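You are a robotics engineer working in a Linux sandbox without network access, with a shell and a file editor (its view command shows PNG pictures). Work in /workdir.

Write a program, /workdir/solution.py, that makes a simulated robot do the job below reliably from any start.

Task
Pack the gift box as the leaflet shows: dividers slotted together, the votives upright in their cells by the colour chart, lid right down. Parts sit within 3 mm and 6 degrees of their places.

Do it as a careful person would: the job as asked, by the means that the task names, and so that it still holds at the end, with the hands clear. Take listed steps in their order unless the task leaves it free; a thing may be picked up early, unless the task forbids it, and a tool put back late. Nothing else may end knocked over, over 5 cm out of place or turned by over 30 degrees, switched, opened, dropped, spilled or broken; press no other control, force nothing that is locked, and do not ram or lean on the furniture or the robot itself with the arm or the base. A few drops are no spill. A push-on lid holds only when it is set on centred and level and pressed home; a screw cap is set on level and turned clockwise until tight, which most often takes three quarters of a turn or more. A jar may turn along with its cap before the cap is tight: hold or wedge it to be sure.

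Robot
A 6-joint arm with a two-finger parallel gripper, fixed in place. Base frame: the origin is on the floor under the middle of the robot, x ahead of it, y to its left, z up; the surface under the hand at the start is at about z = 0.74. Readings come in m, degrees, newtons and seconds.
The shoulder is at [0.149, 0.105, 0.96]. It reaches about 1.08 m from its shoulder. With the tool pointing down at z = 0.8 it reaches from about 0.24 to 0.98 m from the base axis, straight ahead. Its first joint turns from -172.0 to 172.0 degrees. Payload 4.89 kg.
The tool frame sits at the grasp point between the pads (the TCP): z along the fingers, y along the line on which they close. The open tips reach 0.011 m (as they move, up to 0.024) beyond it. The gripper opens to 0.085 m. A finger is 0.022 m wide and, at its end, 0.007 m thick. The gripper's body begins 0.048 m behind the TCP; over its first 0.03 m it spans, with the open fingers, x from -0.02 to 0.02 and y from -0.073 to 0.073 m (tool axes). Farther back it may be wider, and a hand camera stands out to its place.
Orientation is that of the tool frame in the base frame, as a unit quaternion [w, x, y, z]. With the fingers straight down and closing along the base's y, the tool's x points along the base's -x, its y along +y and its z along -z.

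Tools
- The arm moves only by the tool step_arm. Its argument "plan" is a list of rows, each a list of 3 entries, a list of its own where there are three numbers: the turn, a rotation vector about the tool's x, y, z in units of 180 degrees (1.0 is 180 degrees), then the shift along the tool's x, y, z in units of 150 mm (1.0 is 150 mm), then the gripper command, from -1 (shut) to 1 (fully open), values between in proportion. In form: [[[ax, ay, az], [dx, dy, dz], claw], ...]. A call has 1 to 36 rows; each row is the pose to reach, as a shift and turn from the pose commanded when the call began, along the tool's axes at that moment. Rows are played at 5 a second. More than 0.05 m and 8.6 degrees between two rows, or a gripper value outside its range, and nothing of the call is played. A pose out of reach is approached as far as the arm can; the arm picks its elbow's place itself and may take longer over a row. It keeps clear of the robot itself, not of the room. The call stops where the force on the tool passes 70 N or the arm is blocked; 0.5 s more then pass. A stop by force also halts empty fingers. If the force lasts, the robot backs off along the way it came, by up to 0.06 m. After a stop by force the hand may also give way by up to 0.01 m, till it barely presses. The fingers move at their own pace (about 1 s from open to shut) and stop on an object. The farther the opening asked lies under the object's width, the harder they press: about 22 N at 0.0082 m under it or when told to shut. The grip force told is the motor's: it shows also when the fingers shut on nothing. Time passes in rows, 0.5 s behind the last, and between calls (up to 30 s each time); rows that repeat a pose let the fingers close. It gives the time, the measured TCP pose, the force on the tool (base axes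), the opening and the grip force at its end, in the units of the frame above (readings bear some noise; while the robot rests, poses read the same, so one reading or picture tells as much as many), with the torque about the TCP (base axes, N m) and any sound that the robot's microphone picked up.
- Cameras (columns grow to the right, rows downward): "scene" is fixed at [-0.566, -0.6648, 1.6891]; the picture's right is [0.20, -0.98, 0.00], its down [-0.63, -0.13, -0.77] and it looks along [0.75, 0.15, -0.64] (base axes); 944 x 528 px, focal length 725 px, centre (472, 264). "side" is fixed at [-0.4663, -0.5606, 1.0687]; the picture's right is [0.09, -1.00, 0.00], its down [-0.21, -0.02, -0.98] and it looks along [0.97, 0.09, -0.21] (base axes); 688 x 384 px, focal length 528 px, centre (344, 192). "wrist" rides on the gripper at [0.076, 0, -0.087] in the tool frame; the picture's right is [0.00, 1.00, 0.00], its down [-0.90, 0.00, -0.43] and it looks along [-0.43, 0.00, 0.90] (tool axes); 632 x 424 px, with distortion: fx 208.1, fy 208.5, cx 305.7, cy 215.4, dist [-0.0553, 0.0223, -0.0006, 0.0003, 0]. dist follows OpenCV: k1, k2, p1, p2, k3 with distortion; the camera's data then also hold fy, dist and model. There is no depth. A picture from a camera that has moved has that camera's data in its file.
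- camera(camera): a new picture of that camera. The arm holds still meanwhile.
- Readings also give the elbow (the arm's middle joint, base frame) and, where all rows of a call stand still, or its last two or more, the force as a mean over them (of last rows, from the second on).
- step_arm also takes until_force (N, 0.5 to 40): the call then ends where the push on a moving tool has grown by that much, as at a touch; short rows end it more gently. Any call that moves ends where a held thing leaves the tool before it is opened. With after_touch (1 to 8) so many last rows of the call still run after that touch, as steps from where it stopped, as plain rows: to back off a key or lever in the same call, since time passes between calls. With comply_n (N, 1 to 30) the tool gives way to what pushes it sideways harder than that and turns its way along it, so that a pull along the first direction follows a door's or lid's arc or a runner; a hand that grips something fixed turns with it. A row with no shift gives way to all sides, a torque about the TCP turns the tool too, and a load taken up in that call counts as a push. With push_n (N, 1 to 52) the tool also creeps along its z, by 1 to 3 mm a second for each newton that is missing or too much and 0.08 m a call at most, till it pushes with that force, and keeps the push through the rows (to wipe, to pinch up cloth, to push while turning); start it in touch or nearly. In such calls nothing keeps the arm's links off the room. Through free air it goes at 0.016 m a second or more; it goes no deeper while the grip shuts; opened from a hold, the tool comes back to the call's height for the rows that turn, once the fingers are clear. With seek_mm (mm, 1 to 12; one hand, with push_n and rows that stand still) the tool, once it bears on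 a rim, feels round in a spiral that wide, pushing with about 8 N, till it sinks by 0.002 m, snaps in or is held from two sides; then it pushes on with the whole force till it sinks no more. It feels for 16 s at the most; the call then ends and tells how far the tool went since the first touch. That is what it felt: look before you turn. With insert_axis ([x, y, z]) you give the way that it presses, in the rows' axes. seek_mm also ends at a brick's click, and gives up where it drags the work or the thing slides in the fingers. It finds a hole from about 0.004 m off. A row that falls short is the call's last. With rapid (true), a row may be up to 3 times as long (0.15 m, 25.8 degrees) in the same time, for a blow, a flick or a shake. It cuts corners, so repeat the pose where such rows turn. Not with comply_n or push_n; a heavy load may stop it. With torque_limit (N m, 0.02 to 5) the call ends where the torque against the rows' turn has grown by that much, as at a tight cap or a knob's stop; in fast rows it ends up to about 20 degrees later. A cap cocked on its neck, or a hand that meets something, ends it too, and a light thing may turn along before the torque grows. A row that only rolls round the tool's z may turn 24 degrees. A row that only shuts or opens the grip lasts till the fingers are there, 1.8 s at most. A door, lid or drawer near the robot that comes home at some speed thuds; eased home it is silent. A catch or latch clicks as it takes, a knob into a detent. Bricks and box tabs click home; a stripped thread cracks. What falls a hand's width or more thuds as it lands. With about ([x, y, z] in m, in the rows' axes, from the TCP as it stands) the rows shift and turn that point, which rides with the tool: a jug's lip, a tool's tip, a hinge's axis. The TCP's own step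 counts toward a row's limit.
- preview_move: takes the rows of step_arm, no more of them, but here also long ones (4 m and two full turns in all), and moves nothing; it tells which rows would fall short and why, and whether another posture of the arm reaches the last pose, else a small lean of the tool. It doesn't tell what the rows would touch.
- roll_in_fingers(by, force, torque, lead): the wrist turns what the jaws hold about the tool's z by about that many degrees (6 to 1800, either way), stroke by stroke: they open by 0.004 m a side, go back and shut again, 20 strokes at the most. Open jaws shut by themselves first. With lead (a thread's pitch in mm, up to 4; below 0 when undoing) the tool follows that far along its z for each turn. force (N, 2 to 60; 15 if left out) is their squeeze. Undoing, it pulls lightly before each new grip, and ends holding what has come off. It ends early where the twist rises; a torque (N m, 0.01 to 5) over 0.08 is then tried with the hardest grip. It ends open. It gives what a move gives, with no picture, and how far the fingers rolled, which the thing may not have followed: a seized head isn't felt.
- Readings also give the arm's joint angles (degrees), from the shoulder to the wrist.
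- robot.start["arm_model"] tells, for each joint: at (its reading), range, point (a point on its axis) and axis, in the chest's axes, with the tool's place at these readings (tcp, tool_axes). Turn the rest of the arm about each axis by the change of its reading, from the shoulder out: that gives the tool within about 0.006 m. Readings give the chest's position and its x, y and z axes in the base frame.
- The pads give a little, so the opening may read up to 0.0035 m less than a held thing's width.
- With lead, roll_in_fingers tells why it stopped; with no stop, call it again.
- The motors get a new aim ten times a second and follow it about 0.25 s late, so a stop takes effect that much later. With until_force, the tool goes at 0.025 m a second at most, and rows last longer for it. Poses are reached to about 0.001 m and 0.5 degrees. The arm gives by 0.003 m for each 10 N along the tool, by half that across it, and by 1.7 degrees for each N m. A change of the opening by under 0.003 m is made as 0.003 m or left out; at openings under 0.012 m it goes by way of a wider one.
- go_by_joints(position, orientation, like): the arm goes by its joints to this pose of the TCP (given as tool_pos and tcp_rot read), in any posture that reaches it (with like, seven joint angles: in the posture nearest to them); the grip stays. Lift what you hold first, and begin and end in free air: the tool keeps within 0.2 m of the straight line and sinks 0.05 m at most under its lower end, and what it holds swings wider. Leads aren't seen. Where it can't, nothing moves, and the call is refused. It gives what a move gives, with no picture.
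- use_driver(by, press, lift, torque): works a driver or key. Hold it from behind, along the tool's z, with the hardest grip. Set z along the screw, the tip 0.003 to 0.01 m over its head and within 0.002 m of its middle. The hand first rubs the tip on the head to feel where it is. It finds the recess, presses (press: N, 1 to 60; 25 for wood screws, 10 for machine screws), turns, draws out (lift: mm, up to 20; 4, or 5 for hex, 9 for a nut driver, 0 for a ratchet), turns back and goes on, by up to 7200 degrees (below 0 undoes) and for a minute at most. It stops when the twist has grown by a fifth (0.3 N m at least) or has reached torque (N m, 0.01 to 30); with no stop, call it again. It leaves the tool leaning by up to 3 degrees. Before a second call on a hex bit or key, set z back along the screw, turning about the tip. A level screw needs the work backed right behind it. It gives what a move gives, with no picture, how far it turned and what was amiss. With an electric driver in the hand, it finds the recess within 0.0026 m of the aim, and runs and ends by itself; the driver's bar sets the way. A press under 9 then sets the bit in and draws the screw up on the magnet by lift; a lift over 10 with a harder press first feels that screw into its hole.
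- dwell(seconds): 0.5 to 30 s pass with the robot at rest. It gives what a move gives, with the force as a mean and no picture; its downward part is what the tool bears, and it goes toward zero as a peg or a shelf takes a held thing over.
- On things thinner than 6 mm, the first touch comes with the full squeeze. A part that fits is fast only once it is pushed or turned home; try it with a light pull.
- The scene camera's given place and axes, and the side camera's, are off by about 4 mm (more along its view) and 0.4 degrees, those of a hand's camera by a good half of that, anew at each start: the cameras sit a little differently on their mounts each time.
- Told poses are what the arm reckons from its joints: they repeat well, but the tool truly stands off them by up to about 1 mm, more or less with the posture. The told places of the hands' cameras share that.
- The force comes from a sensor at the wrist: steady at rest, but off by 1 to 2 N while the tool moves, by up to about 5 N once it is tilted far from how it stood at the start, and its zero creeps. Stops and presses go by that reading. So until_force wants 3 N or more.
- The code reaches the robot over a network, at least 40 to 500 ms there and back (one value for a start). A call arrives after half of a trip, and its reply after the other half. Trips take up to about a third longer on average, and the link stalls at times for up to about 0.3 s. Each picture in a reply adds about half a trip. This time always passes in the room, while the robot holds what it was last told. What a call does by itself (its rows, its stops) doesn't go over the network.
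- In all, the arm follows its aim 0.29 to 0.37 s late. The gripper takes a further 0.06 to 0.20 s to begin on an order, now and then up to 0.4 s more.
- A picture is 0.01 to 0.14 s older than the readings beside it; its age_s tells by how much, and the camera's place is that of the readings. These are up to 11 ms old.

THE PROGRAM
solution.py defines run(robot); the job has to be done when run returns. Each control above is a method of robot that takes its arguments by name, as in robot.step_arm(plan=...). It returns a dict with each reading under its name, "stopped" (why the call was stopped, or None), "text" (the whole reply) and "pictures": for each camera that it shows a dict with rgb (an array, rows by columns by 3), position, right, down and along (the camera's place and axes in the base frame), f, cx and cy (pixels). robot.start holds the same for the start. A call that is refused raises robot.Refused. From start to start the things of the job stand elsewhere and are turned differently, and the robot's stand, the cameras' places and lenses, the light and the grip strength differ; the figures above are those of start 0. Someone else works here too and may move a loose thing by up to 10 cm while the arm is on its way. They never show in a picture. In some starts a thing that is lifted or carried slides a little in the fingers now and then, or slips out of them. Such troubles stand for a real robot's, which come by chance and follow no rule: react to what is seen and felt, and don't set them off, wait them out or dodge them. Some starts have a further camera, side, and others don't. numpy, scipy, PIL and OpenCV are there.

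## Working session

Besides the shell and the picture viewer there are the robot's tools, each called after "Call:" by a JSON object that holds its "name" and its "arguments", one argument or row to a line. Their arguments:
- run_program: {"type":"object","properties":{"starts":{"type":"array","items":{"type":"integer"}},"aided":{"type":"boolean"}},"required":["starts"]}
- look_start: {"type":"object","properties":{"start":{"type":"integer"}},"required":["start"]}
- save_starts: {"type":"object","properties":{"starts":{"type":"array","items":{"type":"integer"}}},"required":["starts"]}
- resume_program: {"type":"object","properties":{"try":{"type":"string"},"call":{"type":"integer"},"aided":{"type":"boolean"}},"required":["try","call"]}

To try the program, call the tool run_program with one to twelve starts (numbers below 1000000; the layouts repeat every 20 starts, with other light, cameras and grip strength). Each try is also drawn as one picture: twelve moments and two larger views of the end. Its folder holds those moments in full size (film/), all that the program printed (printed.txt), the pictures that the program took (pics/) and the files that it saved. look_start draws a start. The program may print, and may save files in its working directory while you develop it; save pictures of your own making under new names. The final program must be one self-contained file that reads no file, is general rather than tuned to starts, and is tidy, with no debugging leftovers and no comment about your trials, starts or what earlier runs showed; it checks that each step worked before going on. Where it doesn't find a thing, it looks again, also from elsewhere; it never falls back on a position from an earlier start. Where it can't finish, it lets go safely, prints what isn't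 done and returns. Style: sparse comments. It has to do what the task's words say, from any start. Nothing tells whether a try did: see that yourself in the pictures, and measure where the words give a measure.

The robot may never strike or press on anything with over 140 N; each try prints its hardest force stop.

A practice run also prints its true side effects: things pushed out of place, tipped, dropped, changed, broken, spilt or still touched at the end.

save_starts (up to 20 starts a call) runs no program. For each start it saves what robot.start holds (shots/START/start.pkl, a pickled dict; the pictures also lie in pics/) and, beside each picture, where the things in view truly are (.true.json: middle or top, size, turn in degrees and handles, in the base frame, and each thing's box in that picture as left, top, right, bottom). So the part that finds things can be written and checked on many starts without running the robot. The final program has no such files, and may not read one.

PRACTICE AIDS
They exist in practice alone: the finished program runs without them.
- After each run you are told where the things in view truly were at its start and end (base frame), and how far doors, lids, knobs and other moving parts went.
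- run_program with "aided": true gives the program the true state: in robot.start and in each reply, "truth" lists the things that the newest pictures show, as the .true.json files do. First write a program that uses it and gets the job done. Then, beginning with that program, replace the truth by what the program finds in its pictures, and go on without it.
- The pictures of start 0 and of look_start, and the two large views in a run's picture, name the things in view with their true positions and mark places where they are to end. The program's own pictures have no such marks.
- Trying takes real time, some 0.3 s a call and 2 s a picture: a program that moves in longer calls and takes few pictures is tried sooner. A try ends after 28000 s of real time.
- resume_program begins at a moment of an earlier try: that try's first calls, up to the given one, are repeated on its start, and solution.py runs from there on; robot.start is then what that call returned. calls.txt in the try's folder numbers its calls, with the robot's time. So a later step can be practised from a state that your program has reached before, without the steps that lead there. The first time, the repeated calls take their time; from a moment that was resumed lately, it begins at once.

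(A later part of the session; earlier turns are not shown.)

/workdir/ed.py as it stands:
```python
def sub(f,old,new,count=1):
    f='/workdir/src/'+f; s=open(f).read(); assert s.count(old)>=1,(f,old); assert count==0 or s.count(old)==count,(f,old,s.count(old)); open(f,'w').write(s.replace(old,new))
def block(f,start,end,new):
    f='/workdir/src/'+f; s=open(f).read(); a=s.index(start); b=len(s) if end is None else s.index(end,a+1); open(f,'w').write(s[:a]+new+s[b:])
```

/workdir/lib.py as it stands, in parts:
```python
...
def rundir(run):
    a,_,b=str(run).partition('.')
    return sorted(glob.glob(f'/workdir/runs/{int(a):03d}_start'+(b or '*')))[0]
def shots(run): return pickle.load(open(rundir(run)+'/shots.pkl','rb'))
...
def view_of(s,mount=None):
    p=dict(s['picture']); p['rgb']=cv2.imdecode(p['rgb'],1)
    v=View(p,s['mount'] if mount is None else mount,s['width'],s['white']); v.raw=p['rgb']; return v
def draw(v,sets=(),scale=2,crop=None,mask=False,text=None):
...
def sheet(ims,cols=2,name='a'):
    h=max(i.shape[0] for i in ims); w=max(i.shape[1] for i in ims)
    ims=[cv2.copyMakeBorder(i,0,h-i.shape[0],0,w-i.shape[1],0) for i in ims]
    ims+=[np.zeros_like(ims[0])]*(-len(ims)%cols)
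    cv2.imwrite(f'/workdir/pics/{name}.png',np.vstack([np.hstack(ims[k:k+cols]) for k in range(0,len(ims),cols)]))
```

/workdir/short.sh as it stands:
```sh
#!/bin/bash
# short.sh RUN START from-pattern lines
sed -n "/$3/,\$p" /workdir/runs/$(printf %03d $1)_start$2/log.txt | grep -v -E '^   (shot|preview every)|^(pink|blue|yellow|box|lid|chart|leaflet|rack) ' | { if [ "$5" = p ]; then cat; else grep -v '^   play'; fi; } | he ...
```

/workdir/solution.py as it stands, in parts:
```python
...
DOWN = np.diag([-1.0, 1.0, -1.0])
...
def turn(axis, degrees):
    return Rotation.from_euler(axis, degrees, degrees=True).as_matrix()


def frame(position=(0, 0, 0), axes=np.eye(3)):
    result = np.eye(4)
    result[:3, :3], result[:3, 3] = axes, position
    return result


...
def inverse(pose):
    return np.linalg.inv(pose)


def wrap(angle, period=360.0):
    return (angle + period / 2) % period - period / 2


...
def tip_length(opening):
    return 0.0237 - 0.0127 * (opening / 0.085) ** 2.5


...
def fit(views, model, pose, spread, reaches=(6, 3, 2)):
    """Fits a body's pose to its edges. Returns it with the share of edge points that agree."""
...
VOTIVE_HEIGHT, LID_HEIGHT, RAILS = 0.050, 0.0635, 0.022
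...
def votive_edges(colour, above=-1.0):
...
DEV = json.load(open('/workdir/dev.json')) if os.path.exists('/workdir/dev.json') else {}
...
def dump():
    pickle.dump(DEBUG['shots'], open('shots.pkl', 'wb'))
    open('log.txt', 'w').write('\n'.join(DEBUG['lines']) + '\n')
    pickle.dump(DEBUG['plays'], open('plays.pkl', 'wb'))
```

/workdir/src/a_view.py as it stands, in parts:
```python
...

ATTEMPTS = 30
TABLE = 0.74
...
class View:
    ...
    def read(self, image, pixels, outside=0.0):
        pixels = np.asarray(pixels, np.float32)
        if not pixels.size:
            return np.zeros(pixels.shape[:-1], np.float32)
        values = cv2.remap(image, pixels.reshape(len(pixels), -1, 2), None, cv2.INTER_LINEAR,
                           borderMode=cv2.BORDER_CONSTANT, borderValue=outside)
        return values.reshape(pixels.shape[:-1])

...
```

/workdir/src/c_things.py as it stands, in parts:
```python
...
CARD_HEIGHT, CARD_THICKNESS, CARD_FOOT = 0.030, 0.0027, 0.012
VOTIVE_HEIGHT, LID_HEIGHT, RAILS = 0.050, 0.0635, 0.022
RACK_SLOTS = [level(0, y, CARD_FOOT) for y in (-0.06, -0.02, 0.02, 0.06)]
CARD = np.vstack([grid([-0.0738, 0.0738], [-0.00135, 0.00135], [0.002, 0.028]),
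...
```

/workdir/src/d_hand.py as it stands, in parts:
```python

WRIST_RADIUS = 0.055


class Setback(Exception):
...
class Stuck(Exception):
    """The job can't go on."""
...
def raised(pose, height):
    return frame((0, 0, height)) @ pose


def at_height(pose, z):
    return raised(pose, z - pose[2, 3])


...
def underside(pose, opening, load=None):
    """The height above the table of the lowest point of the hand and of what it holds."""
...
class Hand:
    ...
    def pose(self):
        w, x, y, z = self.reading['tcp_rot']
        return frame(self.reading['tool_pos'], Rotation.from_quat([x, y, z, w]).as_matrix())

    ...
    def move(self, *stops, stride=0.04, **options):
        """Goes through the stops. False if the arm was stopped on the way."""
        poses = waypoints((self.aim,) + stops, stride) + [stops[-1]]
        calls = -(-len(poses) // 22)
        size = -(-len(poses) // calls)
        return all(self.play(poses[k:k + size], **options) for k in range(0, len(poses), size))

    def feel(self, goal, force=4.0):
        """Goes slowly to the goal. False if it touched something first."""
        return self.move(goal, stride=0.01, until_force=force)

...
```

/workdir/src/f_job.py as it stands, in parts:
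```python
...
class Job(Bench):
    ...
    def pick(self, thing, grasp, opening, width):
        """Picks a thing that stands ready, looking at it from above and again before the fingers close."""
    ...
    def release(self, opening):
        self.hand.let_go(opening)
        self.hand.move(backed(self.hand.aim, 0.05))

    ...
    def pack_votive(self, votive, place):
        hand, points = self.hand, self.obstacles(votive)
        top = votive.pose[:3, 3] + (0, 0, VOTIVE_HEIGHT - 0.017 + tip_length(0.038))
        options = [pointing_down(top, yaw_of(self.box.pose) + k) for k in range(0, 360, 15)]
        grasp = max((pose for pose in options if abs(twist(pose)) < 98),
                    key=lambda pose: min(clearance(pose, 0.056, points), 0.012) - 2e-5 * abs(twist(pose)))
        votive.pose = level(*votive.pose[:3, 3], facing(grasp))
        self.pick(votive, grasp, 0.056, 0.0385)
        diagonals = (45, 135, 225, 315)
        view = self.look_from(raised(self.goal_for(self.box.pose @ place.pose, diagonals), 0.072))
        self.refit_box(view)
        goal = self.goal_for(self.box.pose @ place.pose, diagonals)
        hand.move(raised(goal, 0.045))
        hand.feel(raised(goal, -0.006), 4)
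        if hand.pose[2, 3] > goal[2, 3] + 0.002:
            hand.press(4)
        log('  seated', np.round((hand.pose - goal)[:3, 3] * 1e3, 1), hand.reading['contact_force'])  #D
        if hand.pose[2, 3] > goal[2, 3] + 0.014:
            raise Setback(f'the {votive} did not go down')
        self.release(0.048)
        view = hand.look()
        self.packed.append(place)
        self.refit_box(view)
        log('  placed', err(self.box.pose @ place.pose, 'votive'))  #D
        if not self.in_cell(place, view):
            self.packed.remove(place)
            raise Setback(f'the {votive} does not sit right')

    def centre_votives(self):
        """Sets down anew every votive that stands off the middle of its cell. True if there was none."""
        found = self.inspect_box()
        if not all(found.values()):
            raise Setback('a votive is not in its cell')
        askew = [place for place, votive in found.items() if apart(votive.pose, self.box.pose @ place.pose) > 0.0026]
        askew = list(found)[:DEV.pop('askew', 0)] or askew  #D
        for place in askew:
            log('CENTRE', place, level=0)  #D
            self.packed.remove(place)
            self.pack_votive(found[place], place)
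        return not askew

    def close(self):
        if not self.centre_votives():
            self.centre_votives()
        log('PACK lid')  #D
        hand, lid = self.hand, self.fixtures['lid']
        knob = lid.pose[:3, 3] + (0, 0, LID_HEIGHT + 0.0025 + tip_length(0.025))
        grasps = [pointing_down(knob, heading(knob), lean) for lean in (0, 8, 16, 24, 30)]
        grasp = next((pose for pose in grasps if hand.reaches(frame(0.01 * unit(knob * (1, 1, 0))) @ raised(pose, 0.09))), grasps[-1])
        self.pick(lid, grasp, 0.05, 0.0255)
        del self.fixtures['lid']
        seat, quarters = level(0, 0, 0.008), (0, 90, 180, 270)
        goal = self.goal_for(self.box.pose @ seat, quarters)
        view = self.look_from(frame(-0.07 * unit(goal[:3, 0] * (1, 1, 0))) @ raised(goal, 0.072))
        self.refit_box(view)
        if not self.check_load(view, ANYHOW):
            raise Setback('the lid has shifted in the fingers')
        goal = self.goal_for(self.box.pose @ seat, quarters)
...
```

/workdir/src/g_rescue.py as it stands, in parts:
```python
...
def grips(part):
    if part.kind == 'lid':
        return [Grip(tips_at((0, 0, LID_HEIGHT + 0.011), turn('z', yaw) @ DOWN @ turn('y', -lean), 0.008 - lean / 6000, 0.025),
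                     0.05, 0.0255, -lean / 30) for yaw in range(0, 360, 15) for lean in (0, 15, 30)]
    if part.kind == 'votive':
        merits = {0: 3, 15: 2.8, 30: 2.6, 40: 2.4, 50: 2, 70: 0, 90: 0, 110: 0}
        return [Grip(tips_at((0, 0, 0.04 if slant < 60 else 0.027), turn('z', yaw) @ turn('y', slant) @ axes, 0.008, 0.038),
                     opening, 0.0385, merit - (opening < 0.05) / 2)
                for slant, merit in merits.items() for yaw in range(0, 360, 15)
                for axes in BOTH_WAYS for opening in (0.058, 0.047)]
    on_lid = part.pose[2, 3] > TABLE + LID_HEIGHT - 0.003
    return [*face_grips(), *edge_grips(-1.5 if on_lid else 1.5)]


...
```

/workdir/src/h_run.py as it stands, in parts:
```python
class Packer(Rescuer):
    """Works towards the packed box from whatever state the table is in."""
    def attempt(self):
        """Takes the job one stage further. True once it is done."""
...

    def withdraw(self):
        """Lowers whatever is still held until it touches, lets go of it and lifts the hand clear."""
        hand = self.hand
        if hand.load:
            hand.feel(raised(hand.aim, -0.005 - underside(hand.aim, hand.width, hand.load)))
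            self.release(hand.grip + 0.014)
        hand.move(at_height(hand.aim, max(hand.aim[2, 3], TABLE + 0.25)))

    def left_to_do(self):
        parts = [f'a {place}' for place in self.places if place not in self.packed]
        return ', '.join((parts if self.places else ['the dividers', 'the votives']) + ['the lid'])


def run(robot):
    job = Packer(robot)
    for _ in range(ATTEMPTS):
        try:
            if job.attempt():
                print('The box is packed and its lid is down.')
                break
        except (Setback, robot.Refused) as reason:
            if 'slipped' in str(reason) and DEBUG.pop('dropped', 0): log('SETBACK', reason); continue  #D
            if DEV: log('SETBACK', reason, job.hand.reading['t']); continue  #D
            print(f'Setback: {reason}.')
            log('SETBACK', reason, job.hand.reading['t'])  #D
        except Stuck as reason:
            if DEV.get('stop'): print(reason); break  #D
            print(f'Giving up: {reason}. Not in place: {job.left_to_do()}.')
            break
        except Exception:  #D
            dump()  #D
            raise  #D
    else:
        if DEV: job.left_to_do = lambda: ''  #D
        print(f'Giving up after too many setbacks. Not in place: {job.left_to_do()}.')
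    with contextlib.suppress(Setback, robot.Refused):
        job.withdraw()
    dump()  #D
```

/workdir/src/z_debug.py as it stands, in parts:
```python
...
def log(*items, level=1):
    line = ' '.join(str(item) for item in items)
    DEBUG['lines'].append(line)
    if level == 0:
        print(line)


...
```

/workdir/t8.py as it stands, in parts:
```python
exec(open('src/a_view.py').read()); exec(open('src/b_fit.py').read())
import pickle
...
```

```bash
cd /workdir && cat > t36.py <<'E'
import sys,glob,pickle,numpy as np
from solution import turn,wrap
allv=[];allc=[];alll=[]
for r in sys.argv[1].split(','):
  for d in sorted(glob.glob(f'/workdir/runs/{int(r):03d}_*')):
    S=pickle.load(open(d+'/shots.pkl','rb'))
    for s in S[::-1]:
        T=s['truth']; b=[t for t in T if t['name']=='gift box']; V=[t for t in T if t['name']=='votive']
        if b and len(V)==9 and all(np.linalg.norm(np.subtract(v['centre'],b[0]['centre'])[:2])<.08 and v['centre'][2]<.78 for v in V): break
    else: print(d,'none'); continue
    b=b[0]; R=turn('z',b['yaw'])
    loc=lambda t:(np.subtract(t['centre'],b['centre'])@R)[:2]
    off=[np.linalg.norm(loc(v)-np.round(loc(v)/.0477)*.0477)*1e3 for v in V]
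    C=[t for t in T if t['name']=='card divider']
    co=[np.linalg.norm(np.sort(np.abs(loc(c)))-(0,.0238))*1e3 for c in C]
    L=[t for t in S[-1]['truth'] if t['name']=='gift lid']; B=[t for t in S[-1]['truth'] if t['name']=='gift box'] or [b]
    lo=np.subtract(L[0]['centre'],B[0]['centre'])*1e3 if L else None
    print(d[-11:],f"t={s['t']:.0f}/{S[-1]['t']:.0f}",'votives',np.round(sorted(off),1),'tilt',max(v['tilt'] for v in V),'cards',np.round(co,1),'lid',np.round(lo,1),L[0]['tilt'],round(wrap(L[0]['yaw']-B[0]['yaw'],90),1))
    allv+=off
print(np.percentile(allv,[50,90,99,100]).round(2))
E
python3 t36.py 29,30,31
```

```text
029_start60 t=882/882 votives [0.3 1.  1.  1.  1.3 1.6 2.3 2.7 3. ] tilt 0 cards [0.3 0.3 0.7 1. ] lid [ 0.  0. 30.] 0 0.0
029_start61 t=798/798 votives [0.  0.4 0.6 0.8 1.1 1.3 1.3 2.1 2.5] tilt 0 cards [0.7 0.7 0.7 0.7] lid [ 0.  0. 30.] 0 -1.0
029_start62 t=1058/1058 votives [0.  0.5 0.5 0.5 0.5 1.  1.  1.5 1.7] tilt 0 cards [0.9 0.6 0.5 0.6] lid [ 0.  0. 30.] 0 0.0
029_start63 t=867/867 votives [0.  0.3 0.6 0.7 0.7 0.9 1.  1.9 2.2] tilt 0 cards [0.5 0.5 0.5 1. ] lid [ 0.  0. 30.] 0 0.0
029_start64 t=822/822 votives [0.4 0.8 0.9 1.  1.1 1.1 1.9 2.1 2.4] tilt 0 cards [0.6 0.6 0.8 0.6] lid [ 1.  0. 30.] 0 0.0
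029_start65 t=970/970 votives [0.  0.6 0.7 0.7 0.7 1.1 1.3 1.6 1.6] tilt 0 cards [0.5 0.6 0.6 1.3] lid [ 0.  0. 30.] 0 0.0
/workdir/runs/030_start66 none
030_start67 t=659/659 votives [0.3 1.  1.8 1.9 1.9 2.  2.  2.2 2.2] tilt 0 cards [1.  0.5 0.5 1.5] lid [ 0.  0. 30.] 0 0.0
030_start68 t=607/607 votives [0.  0.7 0.7 0.7 0.9 1.  1.  1.2 1.9] tilt 0 cards [1.  1.3 0.6 1.4] lid [-1.  0. 30.] 0 -1.0
030_start69 t=648/648 votives [0.  0.6 0.8 0.8 0.9 0.9 1.2 1.6 1.7] tilt 0 cards [0.8 0.3 1.1 0.8] lid [ 0.  0. 30.] 0 0.0
030_start70 t=756/756 votives [0.2 0.7 1.  1.  1.  1.3 1.5 1.6 2.2] tilt 0 cards [0.4 0.8 0.8 0.4] lid [ 0. -1. 30.] 0 0.0
031_start66 t=788/788 votives [0.3 0.3 0.3 0.4 0.6 1.  1.1 1.1 1.4] tilt 0 cards [0.6 1.  1.1 0.4] lid [ 0.  1. 30.] 0 0.0
031_start71 t=644/644 votives [0.6 1.  1.1 1.1 1.4 1.6 1.6 1.8 2. ] tilt 0 cards [0.6 0.6 0.6 0.6] lid [ 1.  0. 30.] 0 0.0
031_start72 t=668/668 votives [0.  0.4 0.4 0.7 0.7 0.8 1.  1.3 1.8] tilt 0 cards [0.4 0.4 0.4 0.4] lid [ 0.  0. 30.] 0 0.0
[1.   2.01 2.67 2.99]
```

```bash
cd /workdir && cat > t37.py <<'E'
import sys,glob,re,numpy as np
first=[];last=[]
for r in sys.argv[1].split(','):
  for f in sorted(glob.glob(f'/workdir/runs/{int(r):03d}_*/log.txt')):
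    L=open(f).read().split('\n'); a=[];grp=[];prev=''
    for l in L:
        if m:=re.match(r'  sits \w+ votive (\S+) (\S+) (\S+) \[ *(\S+) +(\S+?) *\]',l):
            if prev.startswith('  placed'): a.append(float(m[3]))
            else: grp.append(float(m[3]))
        prev=l
    first+=a; last+=grp[-9:]
    print(f.split('/')[-2],'at placing',np.round(a,1),'final',np.round(grp[-9:],1))
print(np.percentile(first,[50,90,99,100]),np.percentile(last,[50,90,99,100]))
E
python3 t37.py 28,29,30,31
```

```text
028_start56 at placing [0.7 0.6 1.1 1.5 0.9 0.5 1.8 1.4 0.4] final [0.7 0.6 1.  1.6 1.1 0.4 1.7 1.2 0.8]
028_start57 at placing [0.4 1.1 2.1 0.5 0.1 1.2 0.6 1.  0.3] final [0.7 1.2 2.4 0.5 0.4 1.7 0.5 0.8 0.9]
028_start58 at placing [0.7 1.2 0.5 0.2 1.1 1.  1.1 0.6 0.6] final [0.9 1.3 0.8 0.4 1.  1.  1.3 0.9 0.6]
028_start59 at placing [1.1 1.5 1.  0.5 1.3 0.5 1.2 1.5 0.6] final [1.3 1.3 1.3 0.6 1.1 0.7 1.2 1.4 0.8]
029_start60 at placing [0.6 1.  0.4 1.8 0.2 1.8 0.8 2.3 0.9] final [0.7 1.2 0.6 2.1 0.3 1.8 0.6 2.4 0.7]
029_start61 at placing [0.4 0.9 1.3 1.  1.4 1.8 0.3 1.6 2.5] final [0.4 0.8 1.5 0.7 1.1 2.1 0.4 1.5 2.5]
029_start62 at placing [1.3 0.5 1.1 0.6 0.4 0.4 0.3 1.2 0.6] final [1.6 0.6 1.3 0.6 0.4 0.5 0.5 1.3 0.2]
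029_start63 at placing [0.6 0.4 1.2 0.4 1.2 0.4 1.2 0.9 1.9] final [0.7 0.4 1.2 0.2 1.  0.3 1.2 0.7 1.8]
029_start64 at placing [1.7 1.  0.2 1.  0.2 0.3 0.9 1.8 1. ] final [1.9 1.  0.2 1.  0.1 0.7 0.6 1.8 1.2]
029_start65 at placing [1.2 0.3 1.2 1.  0.1 0.3 0.6 0.4 1.3] final [1.2 0.3 1.3 0.9 0.5 0.7 0.7 0.5 1. ]
030_start66 at placing [] final []
030_start67 at placing [0.9 1.4 0.8 0.8 1.6 1.5 1.8 0.4 0.9] final [1.  1.3 1.  1.2 1.6 1.8 1.4 0.5 0.7]
030_start68 at placing [0.2 0.6 0.6 1.  1.4 1.3 0.3 0.3 1. ] final [0.3 0.5 1.  1.  1.2 1.4 0.2 0.6 0.9]
030_start69 at placing [0.7 0.3 1.  0.8 1.  1.  0.2 1.1 0.4] final [0.8 0.3 1.3 1.9 1.2 1.2 0.2 1.2 0.5]
030_start70 at placing [0.2 0.8 0.4 0.9 1.5 0.7 1.  0.9 0.6] final [0.4 0.9 0.1 1.  1.7 1.1 0.8 0.9 0.8]
031_start66 at placing [0.7 1.1 0.6 0.7 0.9 0.3 0.7 1.1 1.2] final [0.6 1.2 0.9 0.8 0.9 0.5 0.6 1.1 1.2]
031_start71 at placing [0.7 0.5 0.8 1.4 0.9 1.1 1.5 1.5 2. ] final [1.2 0.6 0.8 1.3 1.4 1.2 1.4 1.4 2. ]
031_start72 at placing [0.4 0.2 0.6 1.5 1.2 0.4 0.4 1.  0.3] final [0.1 0.3 0.9 1.4 1.1 0.8 0.4 0.6 0.5]
[0.9   1.5   2.196 2.5  ] [0.9 1.6 2.4 2.5]
```

```bash
cd /workdir && cat > t38.py <<'E'
import sys,glob,re,numpy as np
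from solution import turn
R=[]
num=lambda s:[float(x) for x in s.split()]
for r in sys.argv[1].split(','):
  for f in sorted(glob.glob(f'/workdir/runs/{int(r):03d}_*/log.txt')):
    cur={}
    for l in open(f):
        if l.startswith('PACK') or l.startswith('CENTRE'): cur={'sights':[],'refits':[]} if 'votive' in l else {}
        if not cur: continue
        if m:=re.match(r'   play .* \((\S+),(\S+),(\S+)\) yaw (\S+) tilt (\S+) miss \[(.*?)\]',l): cur['yaw']=float(m[4]); cur['miss']=num(m[6]); cur['tilt']=float(m[5])
        elif m:=re.match(r'  sight .* \[(.*?)\] \S+ #',l): cur['sights'].append(num(m[1])); cur['gmiss']=cur['miss']; cur['gyaw']=cur['yaw']
        elif m:=re.match(r'  refit box \S+ shift \[(.*?)\]',l): cur['refits'].append(num(m[1]))
        elif m:=re.match(r'  seated \[(.*?)\]',l): cur['seat']=num(m[1]); cur['pyaw']=cur['yaw']
        elif (m:=re.match(r'  sits \w+ votive \S+ \S+ \S+ \[(.*?)\]',l)) and 'seat' in cur:
            P=turn('z',cur['pyaw'])[:2,:2]; G=turn('z',cur['gyaw'])[:2,:2]
            R.append(np.r_[np.array(num(m[1]))@P, np.array(cur['seat'][:2])@P, np.array(cur['sights'][1][:2])@G, np.array(cur['gmiss'][:2])@G, np.array(cur['refits'][1][:2])@P]); cur={}
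R=np.array(R); np.set_printoptions(precision=2,suppress=True)
print(len(R),'cols: off, seat miss, 2nd sight, grasp miss, refit after'); print('mean',R.mean(0)); print('std',R.std(0))
for k in (0,1):
    A=np.c_[R[:,2+k::2],np.ones(len(R))]; c=np.linalg.lstsq(A,R[:,k],rcond=None)[0]; print(k,c,'resid',(R[:,k]-A@c).std().round(2))
E
python3 t38.py 28,29,30,31
```

```text
153 cols: off, seat miss, 2nd sight, grasp miss, refit after
mean [-0.57 -0.12 -0.1   0.05 -0.09 -0.02 -0.02 -0.09 -0.04  0.02]
std [0.64 0.54 0.39 0.32 0.19 0.2  0.3  0.32 0.17 0.19]
0 [ 1.04  0.48 -0.41 -1.   -0.47] resid 0.44
1 [ 0.79 -0.02  0.4  -0.58 -0.12] resid 0.45
```

```bash
cd /workdir && cat >> t38.py <<'E'
res=R[:,:2]-R[:,2:4]
X=res[:len(res)//9*9].reshape(-1,9,2); print('run means x',X.mean(1)[:,0],'\nrun means y',X.mean(1)[:,1],'within',X.std(1,ddof=1).mean(0))
big=np.argsort(-np.linalg.norm(R[:,:2],axis=1))[:8]; print(R[big])
E
python3 t38.py 28,29,30,31 | tail -12; ./short.sh 29 61 'PACK yellow' 200 p 200 | tail -n +1 | grep -A14 'PACK yellow' | tail -15
```

```text
0 [ 1.04  0.48 -0.41 -1.   -0.47] resid 0.44
1 [ 0.79 -0.02  0.4  -0.58 -0.12] resid 0.45
run means x [-0.6  -0.73 -0.3  -0.37 -0.78 -0.61  0.19 -0.61 -0.34  0.   -0.63 -0.54 -0.5  -0.38 -0.5  -0.98 -0.22] 
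run means y [-0.5  -0.37  0.25 -0.77 -0.67 -0.71  0.22  0.08 -0.46  0.24  0.34 -0.34  0.29 -0.09  0.22 -0.29 -0.39] within [0.41 0.3 ]
[[-2.33 -1.07 -0.54 -0.18 -0.11  0.09 -0.18 -0.41  0.    0.22]
 [-2.24 -0.61 -0.27  0.47 -0.01 -0.1   0.06 -0.31  0.2   0.03]
 [-2.08 -0.33 -0.41  0.08 -0.63 -0.14 -0.09 -0.18  0.11 -0.19]
 [-2.01 -0.13 -0.59 -0.1  -0.13 -0.06 -0.19  0.07 -0.23  0.16]
 [-1.9   0.06 -0.89 -0.32 -0.27 -0.24  0.44 -0.32  0.    0.  ]
 [-1.74 -0.55 -0.85  0.28  0.01  0.1  -0.6   0.07  0.01 -0.1 ]
 [-1.79  0.21 -0.65  0.32 -0.19 -0.12 -0.48 -0.24  0.25  0.26]
 [-1.42 -1.08 -0.71 -0.32  0.06 -0.22 -0.25 -0.26  0.05 -0.13]]
PACK yellow votive
   play 16 {} 619.6 (0.0682,-0.7474,0.8489) yaw 86.51 tilt 179.6 miss [-0.5 -0.3 -1.1] 0.42 [-0.2, 0.1, 0.6] 0.0564 
  sight yellow votive 1.0 [0.2 2.1 0. ] 0.0 #114 [truth-est [-0.8  0.   0. ] yaw 0.0 tilt 0]
   play 4 {} 621.5 (0.0695,-0.7448,0.8251) yaw 86.51 tilt 179.7 miss [0.7 0.2 0.1] 0.27 [-0.5, -0.4, 1.1] 0.0564 
   play 6 {'until_force': 4.0} 623.9 (0.0692,-0.7452,0.7948) yaw 86.51 tilt 179.7 miss [ 0.4 -0.2 -0.2] 0.27 [-0.8, -0.5, 0.9] 0.0564 
  sight yellow votive 0.83 [-0.1 -0.1  0. ] 0.0 #115 [truth-est [-0.7  0.1  0. ] yaw 0.0 tilt 0]
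   play 2 {} 626.1 (0.0692,-0.7452,0.7951) yaw 86.51 tilt 179.7 miss [ 0.2 -0.1  0.2] 0.19 [-1.2, -0.6, 0.6] 0.0388 
  grip 0.0388 20.8
   play 20 {} 631.0 (0.3174,-0.4016,0.8736) yaw 116.24 tilt 179.7 miss [ 1.5 -0.9 -0.8] 0.43 [-1.1, -0.3, -0.8] 0.0384 
  refit box 1.0 shift [0.3 0.5 0.2] 0.08 #116 [truth-est [-1.3  0.3  0.1] yaw 0.5 tilt 0]
   play 4 {} 632.9 (0.3161,-0.4007,0.8478) yaw 116.66 tilt 179.5 miss [-0.1 -0.4  0.3] 0.37 [-0.7, -0.9, 0.2] 0.0384 
   play 8 {'until_force': 4} 635.5 (0.3165,-0.4005,0.8115) yaw 116.66 tilt 179.5 miss [ 0.3 -0.2 15. ] 0.37 [0.0, -0.5, 1.0] 0.0384 stopped in row 6: the force on the tool changed by as much as was as
   play 5 {'push_n': 4, 'insert_axis': [0.008909372043294667, -0.000796122602880844, 0.9999599938390513]} 637.4 (0.3166,-0.4007,0.8114) yaw 116.66 tilt 179.5 miss [ 0.1 -0.2 -0.1] 0.0 [-0.3, -0.1, 3.0
   pressed -0.1 [-0.3, -0.1, 3.0]
  seated [ 0.4 -0.4  8.9] [-0.3, -0.1, 3.0]
```

```bash
cd /workdir && cat lib.py | head -50; cat > t39.py <<'E'
import sys,glob,re,pickle,numpy as np
from lib import *
from solution import *
R=[]
num=lambda s:[float(x) for x in s.split()]
for r in sys.argv[1].split(','):
  for f in sorted(glob.glob(f'/workdir/runs/{int(r):03d}_*/log.txt')):
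    S=pickle.load(open(f.replace('log.txt','shots.pkl'),'rb'))
    cur={}
    for l in open(f):
        if l.startswith('PACK') or l.startswith('CENTRE'): cur={'col':l.split()[1]} if 'votive' in l else {}
        if not cur: continue
        if m:=re.match(r'   play .* \((\S+),(\S+),(\S+)\) yaw (\S+) tilt (\S+) miss \[(.*?)\]',l): cur['yaw']=float(m[4]); cur['miss']=num(m[6])
        elif m:=re.match(r'  grip',l): cur['gmiss']=cur['miss']; cur['gyaw']=cur['yaw']
        elif (m:=re.match(r'  refit box .* #(\d+)',l)) and 'shot' not in cur: cur['shot']=int(m[1])
        elif m:=re.match(r'  seated \[(.*?)\]',l): cur['seat']=num(m[1]); cur['pyaw']=cur['yaw']
        elif (m:=re.match(r'  sits \w+ votive \S+ \S+ \S+ \[(.*?)\]',l)) and 'seat' in cur:
            P=turn('z',cur['pyaw'])[:2,:2]
            v=view_of(S[cur['shot']]); nominal=frame((0,0,VOTIVE_HEIGHT-.017+tip_length(.038)),DOWN)
            out=[]
            for spread in ((.003,.003,0,0,0,0),(.003,.003,.01,0,0,0),(.003,.003,.01,0.02,0.1,0)):
                seen,share=fit([v],votive_edges(cur['col']),v.tool@nominal,spread,(9,6,3,2))
                d=inverse(v.tool)@seen
                out+=[*(d[:3,3]-nominal[:3,3])*1e3,share]
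            R.append(np.r_[np.array(num(m[1]))@P, np.array(cur['seat'][:2])@P,cur['seat'][2],out,np.degrees(d[0,2])]); cur={}
R=np.array(R); np.save('/tmp/R.npy',R); np.set_printoptions(precision=2,suppress=True)
print('mean',R.mean(0)); print('std',R.std(0))
res=R[:,:2]-R[:,2:4]
for j in (5,9,13):
  for k in (0,1): print(j,k,np.polyfit(R[:,j+k],res[:,k],1),'before',res[:,k].std().round(2),'after',(res[:,k]-R[:,j+k]).mean().round(2),(res[:,k]-R[:,j+k]).std().round(2))
print(R[np.argsort(-R[:,4])[:6]])
E
python3 t39.py 28,29,30,31
```

```text
import glob
for f in sorted(glob.glob('/workdir/src/*.py')): exec(compile(open(f).read(),f,'exec'))
import pickle,json,time,sys
np.set_printoptions(suppress=True,linewidth=200,precision=4)
def rundir(run):
    a,_,b=str(run).partition('.')
    return sorted(glob.glob(f'/workdir/runs/{int(a):03d}_start'+(b or '*')))[0]
def shots(run): return pickle.load(open(rundir(run)+'/shots.pkl','rb'))
def plays(run): return pickle.load(open(rundir(run)+'/plays.pkl','rb'))
def view_of(s,mount=None):
    p=dict(s['picture']); p['rgb']=cv2.imdecode(p['rgb'],1)
    v=View(p,s['mount'] if mount is None else mount,s['width'],s['white']); v.raw=p['rgb']; return v
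def draw(v,sets=(),scale=2,crop=None,mask=False,text=None):
    im=v.raw[...,::-1].copy()
    if mask: im[v.hidden>0]=im[v.hidden>0]//2+np.uint8([60,0,60])
    x0,y0,x1,y1=crop or (0,0,im.shape[1],im.shape[0])
    im=cv2.resize(im[y0:y1,x0:x1],None,fx=scale,fy=scale,interpolation=cv2.INTER_CUBIC)
    for pts,col in sets:
        uv=pts if np.shape(pts)[-1]==2 else v.project(pts)
        for u in (uv-[x0,y0]+.5)*scale-.5: cv2.circle(im,(int(u[0]*8),int(u[1]*8)),8,col,-1,cv2.LINE_AA,3)
    if text: cv2.putText(im,str(text),(5,18),0,.6,(0,0,255),2)
    return im
def sheet(ims,cols=2,name='a'):
    h=max(i.shape[0] for i in ims); w=max(i.shape[1] for i in ims)
    ims=[cv2.copyMakeBorder(i,0,h-i.shape[0],0,w-i.shape[1],0) for i in ims]
    ims+=[np.zeros_like(ims[0])]*(-len(ims)%cols)
    cv2.imwrite(f'/workdir/pics/{name}.png',np.vstack([np.hstack(ims[k:k+cols]) for k in range(0,len(ims),cols)]))
mean [-0.57 -0.12 -0.1   0.05  0.61  0.31  0.05  0.    0.92  0.69  0.06 -0.5   0.97  1.15  0.08 -2.63  0.98  3.17]
std [0.64 0.54 0.39 0.32 1.43 0.81 0.28 0.   0.12 0.68 0.24 1.78 0.06 0.64 0.26 1.73 0.06 0.95]
5 0 [ 0.17 -0.52] before 0.5 after -0.78 0.83
5 1 [-0.48 -0.15] before 0.48 after -0.22 0.62
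9 0 [ 0.34 -0.7 ] before 0.5 after -1.15 0.63
9 1 [-0.44 -0.15] before 0.48 after -0.24 0.59
13 0 [ 0.34 -0.85] before 0.5 after -1.61 0.61
13 1 [-0.44 -0.14] before 0.48 after -0.26 0.6
[[-0.59 -1.62 -0.38  0.17 10.7   3.89  1.15  0.    0.58  0.19  0.82 10.38  0.93  2.93  1.24  3.12  0.63 -1.47]
 [-2.33 -1.07 -0.54 -0.18  8.9   2.2   0.33 -0.    0.61 -0.77  0.34  8.67  1.   -0.32  0.32  6.04  1.    3.61]
 [ 0.39 -0.71 -0.   -0.1   8.1   3.41  1.07 -0.    0.58  0.94  0.77  7.05  0.99  1.01  1.18  6.55  1.    0.89]
 [-0.51 -0.23  0.33 -0.55  6.5   2.25 -0.4  -0.    0.71  0.63 -0.33  4.58  0.88  0.72 -0.37  3.54  0.88  2.11]
 [-1.21 -1.07 -0.04 -0.09  1.3   0.57 -0.1  -0.    0.93  0.63 -0.1  -0.07  0.94  1.36  0.18 -2.95  1.    3.99]
 [-1.25 -0.04 -0.85  0.31  1.2   0.75  0.08 -0.    0.97  1.34  0.11 -0.82  1.    1.71  0.15 -2.7   0.98  2.85]]
```

```bash
cd /workdir && cat > t40.py <<'E'
import sys,glob,re,pickle,numpy as np
from solution import turn
R=[]
num=lambda s:[float(x) for x in s.split()]
for r in sys.argv[1].split(','):
  for f in sorted(glob.glob(f'/workdir/runs/{int(r):03d}_*/log.txt')):
    S=pickle.load(open(f.replace('log.txt','shots.pkl'),'rb'))
    cur={}
    for l in open(f):
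        if l.startswith('PACK') or l.startswith('CENTRE'): cur={'col':l.split()[1]} if 'votive' in l else {}
        if not cur: continue
        if m:=re.match(r'   play .* \((\S+),(\S+),(\S+)\) yaw (\S+) tilt (\S+) miss \[(.*?)\]',l): cur['yaw']=float(m[4]); cur['xy']=np.array([float(m[1]),float(m[2])])
        elif m:=re.match(r'  seated \[(.*?)\]',l): cur['seat']=num(m[1]); cur['pyaw']=cur['yaw']; cur['pxy']=cur['xy']
        elif (m:=re.match(r'  sits \w+ votive \S+ \S+ \S+ \[(.*?)\] #(\d+)',l)) and 'seat' in cur:
            P=turn('z',cur['pyaw'])[:2,:2]; T=S[int(m[2])]['truth']
            b=[t for t in T if t['name']=='gift box']; V=[t for t in T if t['name']=='votive']
            if b and V:
                b=b[0]; v=min(V,key=lambda v:np.linalg.norm(v['centre'][:2]-cur['pxy'])); B=turn('z',b['yaw'])[:2,:2]
                loc=(np.subtract(v['centre'],b['centre'])[:2])@B; off=(loc-np.round(loc/.0477)*.0477)@B.T*1e3
                R.append(np.r_[off@P,np.array(num(m[1]))@P,np.array(cur['seat'][:2])@P,(v['centre'][:2]-cur['pxy'])@P*1e3])
            cur={}
R=np.array(R); np.set_printoptions(precision=2,suppress=True)
print(len(R),'true, measured, seat miss, votive-tcp'); print('mean',R.mean(0)); print('std',R.std(0)); print('true-measured',(R[:,:2]-R[:,2:4]).mean(0),(R[:,:2]-R[:,2:4]).std(0))
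for k in (0,1): print(np.polyfit(R[:,2+k],R[:,k],1),np.polyfit(R[:,4+k],R[:,k],1))
E
python3 t40.py 29,30,31
```

```text
117 true, measured, seat miss, votive-tcp
mean [-0.72 -0.09 -0.55 -0.08 -0.1   0.04 -0.45 -0.04]
std [0.71 0.75 0.66 0.54 0.4  0.32 0.76 0.47]
true-measured [-0.17 -0.01] [0.47 0.52]
[ 0.82 -0.27] [ 0.94 -0.63]
[ 1.   -0.01] [ 0.93 -0.13]
```

```bash
cd /workdir && ls shots/8 shots/8/* | head -20; python3 - <<'E'
import json,glob
for f in glob.glob('/workdir/shots/8/**/*scene*.true.json',recursive=True):
    d=json.load(open(f)); T=d if isinstance(d,list) else d.get('things',d)
    if isinstance(d,dict): print(d.keys())
    seen=set()
    for t in T:
        if t['name'] not in seen: print(json.dumps(t)[:420]); seen.add(t['name'])
E
```

```text
shots/8/start.pkl

shots/8:
pics
start.pkl

shots/8/pics:
000_scene.json
000_scene.png
000_scene.true.json
000_side.json
000_side.png
000_side.true.json
000_wrist.json
000_wrist.png
000_wrist.true.json
dict_keys(['time_s', 'things'])
{"name": "gift box", "centre": [0.354, -0.313, 0.76], "size": [0.162, 0.162, 0.04], "yaw": -2.0, "tilt": 0, "foot_top_z": [0.74, 0.78], "box": [471, 236, 562, 318]}
{"name": "card divider", "centre": [0.465, -0.115, 0.767], "size": [0.148, 0.003, 0.03], "yaw": -127.0, "tilt": 0, "foot_top_z": [0.752, 0.782], "box": [443, 336, 489, 410]}
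{"name": "votive", "centre": [0.202, -0.376, 0.768], "size": [0.039, 0.039, 0.056], "yaw": 47.0, "tilt": 0, "foot_top_z": [0.74, 0.796], "box": [575, 226, 598, 255]}
{"name": "gift lid", "centre": [0.775, -0.075, 0.782], "size": [0.162, 0.162, 0.084], "yaw": 142.0, "tilt": 0, "foot_top_z": [0.74, 0.824], "box": [205, 341, 355, 484]}
{"name": "colour chart", "centre": [0.29, -0.767, 0.809], "size": [0.14, 0.1, 0.139], "yaw": -139.0, "tilt": 0, "foot_top_z": [0.74, 0.879], "box": [480, 53, 550, 145]}
```

Call:
{"name": "look_start", "arguments": {
  "start": 8
}}

```text
t: 0.0
tool_pos: [0.2124, -0.5167, 1.0797]
tcp_rot: [0.0, 0.0, 1.0, 0.001]
contact_force: [0.0, 0.0, 0.0]
torque: [0.0, 0.0, 0.0]
gripper_width: 0.0852
gripper_force: 0.1
joint angles: [-88.0, 4.7, 0.0, 94.3, 98.9, 90.0, -87.9]
elbow: [0.0681, -0.0347, 1.3838]
chest position: [0.0001, 0.0, 0.9601]
chest axes: [[1.0, 0.0, 0.0], [0.0, 1.0, 0.0], [0.0, 0.0, 1.0]]
pictures: runs/032_start8/pics/000_scene.png, runs/032_start8/pics/000_wrist.png, runs/032_start8/pics/000_side.png
```

View /workdir/runs/032_start8/pics/000_scene.png

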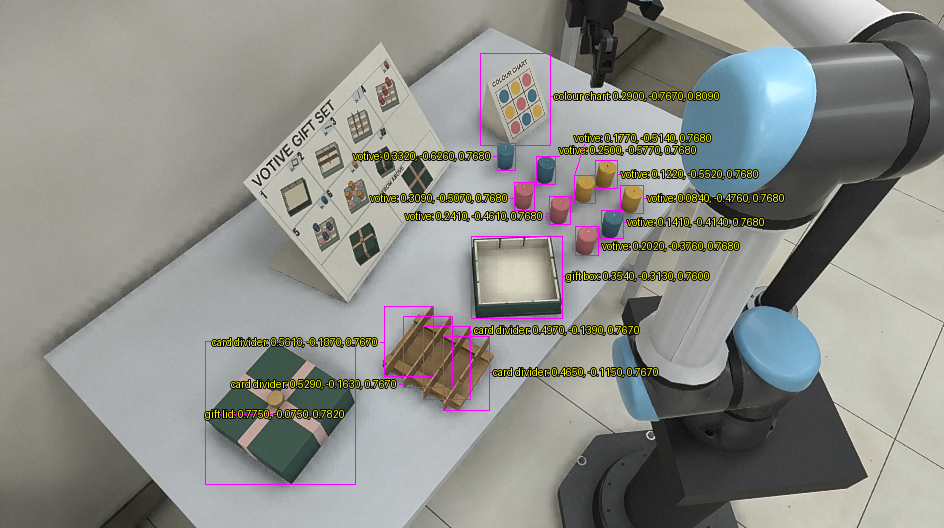

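```bash
cd /workdir && python3 - <<'E'
from lib import *
S=shots('30.68')
ims=[draw(view_of(S[i]),scale=1.5,text=f"#{i}") for i in (2,4,5)]
k=[i for i,s in enumerate(S) if s['t']>0][-1]
L=open(rundir('30.68')+'/log.txt').read().split('\n')
j=max(i for i,l in enumerate(L) if l.startswith('PACK lid')); last=max(i for i,s in enumerate(S) if s['line']<j)
ims.append(draw(view_of(S[last]),scale=1.5,text=f"#{last}"))
sheet(ims,2)
E
```

```text
(no output)
```

View /workdir/pics/a.png

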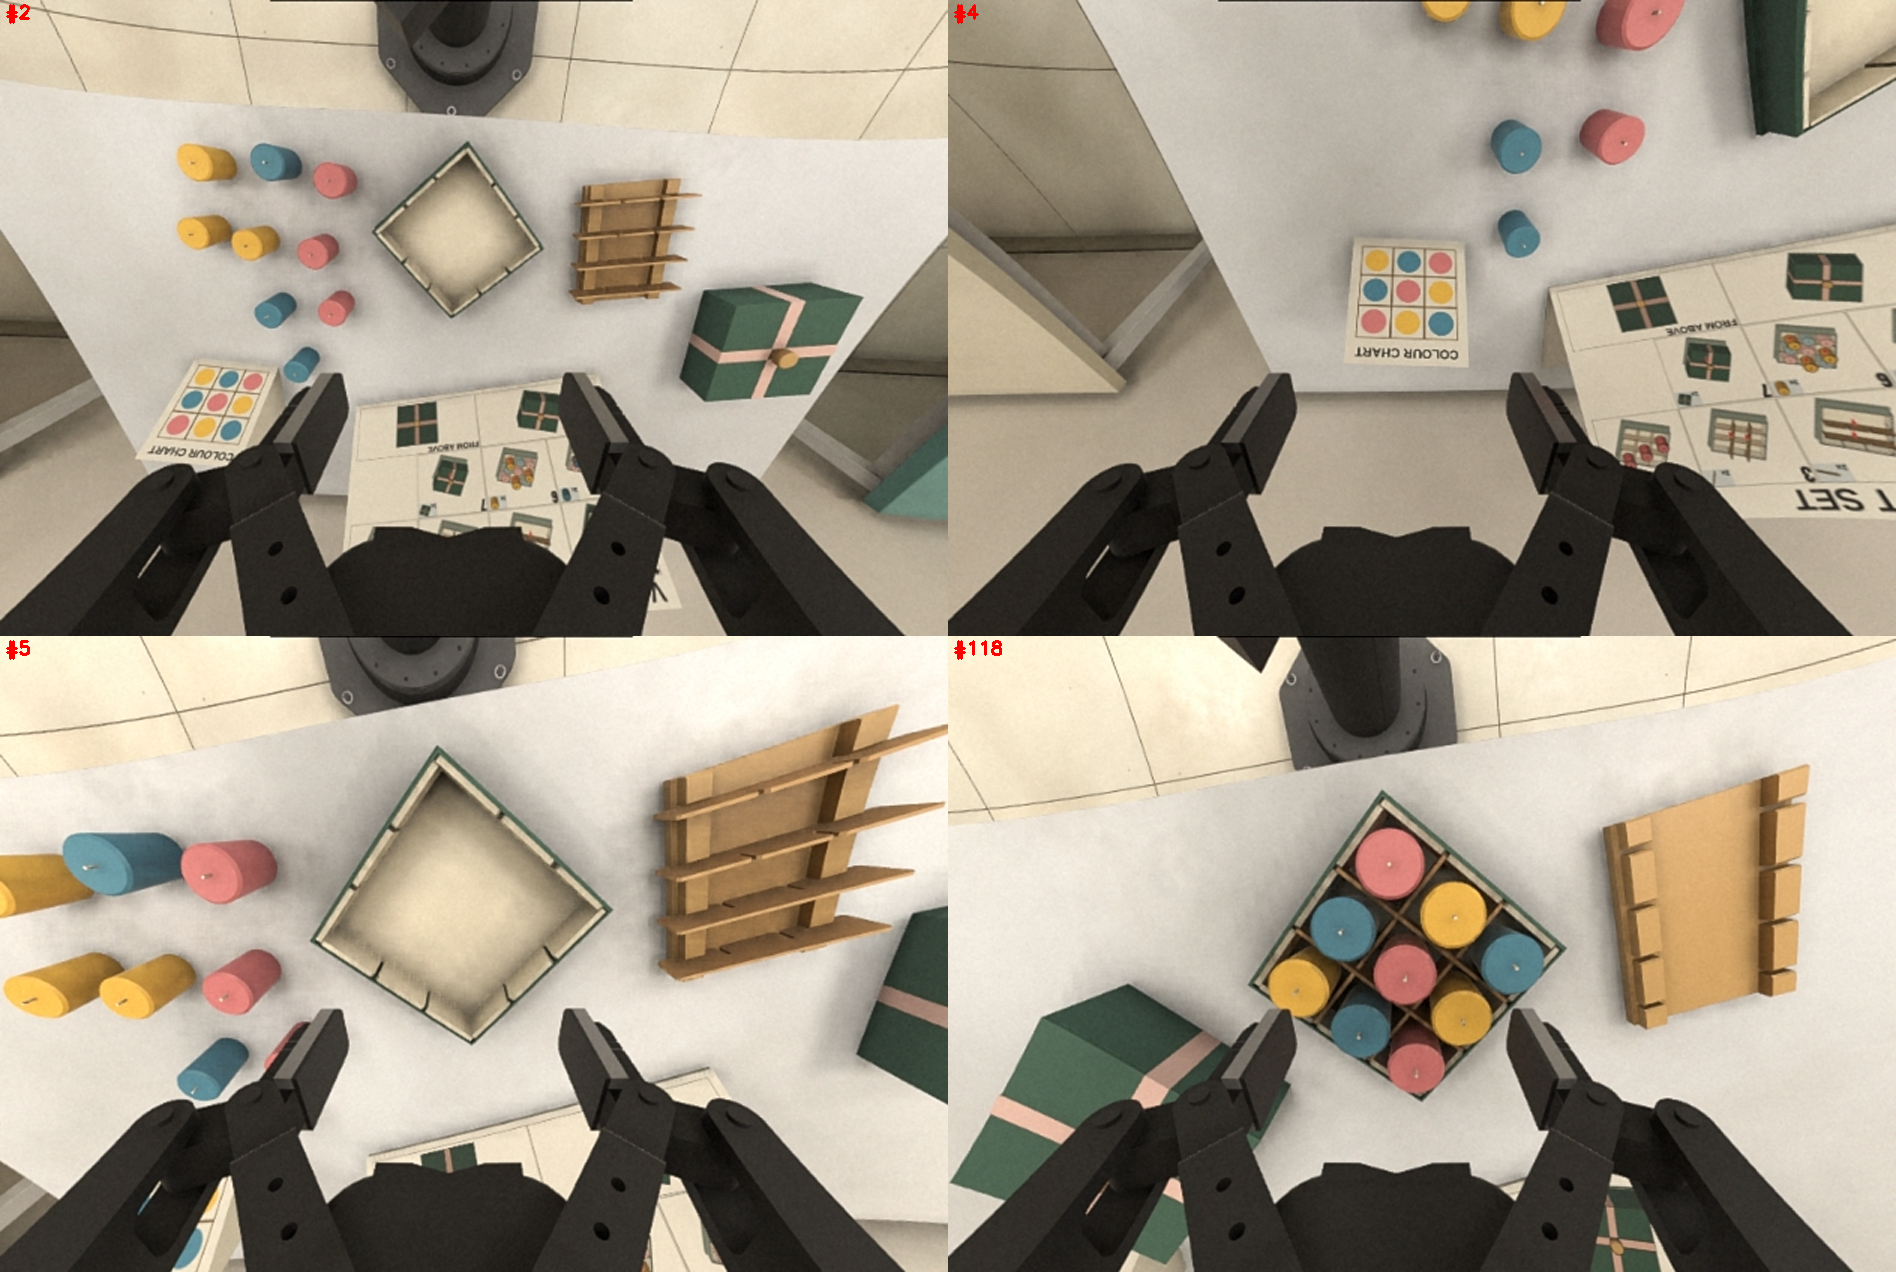

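```bash
cd /workdir && cp -r src src_v3 && cat > /tmp/e.py <<'E'
from ed import *
sub('a_view.py','ATTEMPTS = 30','ATTEMPTS = 40')
sub('f_job.py',"        self.pick(votive, grasp, 0.056, 0.0385)\n","        self.pick(votive, grasp, 0.056, VOTIVE_WIDTH)\n        hand.load.pose[0, 3] -= SIGHTING_BIAS\n")
sub('f_job.py',"place.pose) > 0.0026]","place.pose) > 0.0024]")
sub('f_job.py',"self.pick(lid, grasp, 0.05, 0.0255)","self.pick(lid, grasp, 0.05, KNOB_WIDTH)")
sub('g_rescue.py',"0.05, 0.0255, -lean","0.05, KNOB_WIDTH, -lean")
sub('g_rescue.py',"opening, 0.0385, merit","opening, VOTIVE_WIDTH, merit")
sub('c_things.py',"VOTIVE_HEIGHT, LID_HEIGHT, RAILS = 0.050, 0.0635, 0.022\n","VOTIVE_HEIGHT, VOTIVE_WIDTH = 0.050, 0.0385\nLID_HEIGHT, KNOB_WIDTH, RAILS = 0.0635, 0.0255, 0.022\n")
sub('d_hand.py',"WRIST_RADIUS = 0.055\n","WRIST_RADIUS = 0.055\nSIGHTING_BIAS = 0.0006\n")
block('h_run.py','    def withdraw(self):','    def left_to_do(self):','''    def work(self):
        for _ in range(ATTEMPTS):
            try:
                if self.attempt():
                    return
            except (Setback, self.robot.Refused, ValueError, cv2.error) as reason:
                if not isinstance(reason, (Setback, self.robot.Refused)): dump(); raise  #D
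                log('SETBACK', reason, self.hand.reading['t'])  #D
                if DEV: continue  #D
                print(f'Setback: {reason}.')
        raise Stuck('too many setbacks')

    def withdraw(self):
        """Lowers whatever is still held until it touches, lets go of it and lifts the hand clear."""
        hand = self.hand
        with contextlib.suppress(Setback, self.robot.Refused):
            if hand.load:
                hand.feel(raised(hand.aim, -0.005 - underside(hand.aim, hand.width, hand.load)))
                self.release(hand.grip + 0.014)
        with contextlib.suppress(Setback, self.robot.Refused):
            hand.move(at_height(hand.aim, max(hand.aim[2, 3], TABLE + 0.25)))

''')
block('h_run.py','def run(robot):',None,'''def run(robot):
    job = Packer(robot)
    try:
        job.work()
        print('The box is packed and its lid is down.')
    except Exception as reason:
        if not isinstance(reason, Stuck): dump(); raise  #D
        if DEV: job.left_to_do = lambda: ''  #D
        print(f'Giving up: {reason}. Not in place: {job.left_to_do()}.')
    job.withdraw()
    dump()  #D
''')
E
PYTHONPATH=. python3 /tmp/e.py && python3 build.py final && awk 'length>120 {print FILENAME":"FNR": "length}' solution.py | wc -l; for f in src/[a-h]*.py; do awk -v f=$f 'length>120 && !/#D$/ {print f":"FNR": "$0}' $f; done; python3 -m pyflakes --version; python3 -m pycodestyle --version
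```

```text
1609 lines
20
src/c_things.py:41:                   ('cream', np.vstack([board([-0.064, 0.064], [0.029, 0.068, 0.107]), board([-0.04, 0, 0.04], [0.14])]))]
src/c_things.py:63:                             fourfold(grid([0.079], span(0.079), [0.019])), grid(span(0.07, 0.02), span(0.07, 0.02), [FLOOR])]),
src/c_things.py:69:           'chart': np.vstack([board(span(0.07, 0.02), np.linspace(0, 0.157, 9)), grid(span(0.07, 0.02), [0.08], [0, 0.06])]),
src/c_things.py:70:           'leaflet': np.vstack([board(span(0.21, 0.02), np.linspace(0, 0.3, 16)), grid(span(0.21, 0.02), [0.07, 0.14], [0, 0.1])])}
src/c_things.py:96:     ribbons = [Edges(fourfold(grid(spots, [side * 0.0093], [LID_HEIGHT])), fourfold(np.tile([1, 0, 0], (len(spots), 1))),
src/c_things.py:185:             return np.concatenate([((view.project(carry(pose, points), view.told @ mount) - pixels) * normal).sum(1)[found]
src/c_things.py:218:         pixels = view.project(carry(card, grid(xs, np.linspace(-0.002, 0.002, 9), [CARD_HEIGHT]))).reshape(len(xs), 9, 2)
src/d_hand.py:133:             rows.append([last.tolist(), (step[:3, 3] / 0.15).tolist(), float(np.clip(self.opening / 0.0425 - 1, -1, 1))])
src/e_bench.py:196:             for score, pose in search(views, votive_template(colour), [0], self.box.pose[:2, 3], 0.6, pitch=0.003, count=4):
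src/e_bench.py:258:             return sum(view.open_at(at) * (2 * view.read(view.layer('table'), at) - 1) for view, at in zip(views, pixels))
src/f_job.py:159:         grasp = next((pose for pose in grasps if hand.reaches(frame(0.01 * unit(knob * (1, 1, 0))) @ raised(pose, 0.09))), grasps[-1])
src/f_job.py:193:                 part = min((thing for thing in self.loose if thing.like(place)), key=lambda thing: apart(thing.pose, near))
src/g_rescue.py:48:             maps.append((view, colour + (colour == 0) * (1 - view.hidden) * np.float32(0.1 - 0.7 * rough * (part.kind == 'card')), 3 * rough))
src/g_rescue.py:83:         fits = [fit(views, part.edges, start, (0.01, 0.01, 0.01, 0.2, 0.2, 0), (4, 2, 1)) for start in (pose, pose @ flip)]
src/g_rescue.py:154:         return [Grip(tips_at((0, 0, LID_HEIGHT + 0.011), turn('z', yaw) @ DOWN @ turn('y', -lean), 0.008 - lean / 6000, 0.025),
src/g_rescue.py:158:         return [Grip(tips_at((0, 0, 0.04 if slant < 60 else 0.027), turn('z', yaw) @ turn('y', slant) @ axes, 0.008, 0.038),
src/g_rescue.py:184:         hulls = {'knob': np.vstack([ring(0.014, z, 8) for z in (LID_HEIGHT, 0.085)]), 'rack': RACK, 'box': BOX, **SOLIDS, **BODIES}
src/g_rescue.py:235:         for yaw, slant in np.array([(-80, 30), (0, 35), (0, 5), (80, 30)]) + self.random.uniform(-1, 1, (4, 2)) * (15, 4):
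src/g_rescue.py:238:             usable = (pose for pose in options if clearance(pose, 0.085, points) > 0.02 and self.within_reach(0.085, pose))
src/g_rescue.py:301:         top = middle + UP * {'card': CARD_THICKNESS / 2 + CARD_HEIGHT / 2 * abs(stray.pose[2, 2]), 'votive': 0.018, 'lid': 0.04}[stray.kind]
python3.13: No module named pyflakes
python3.13: No module named pycodestyle
```

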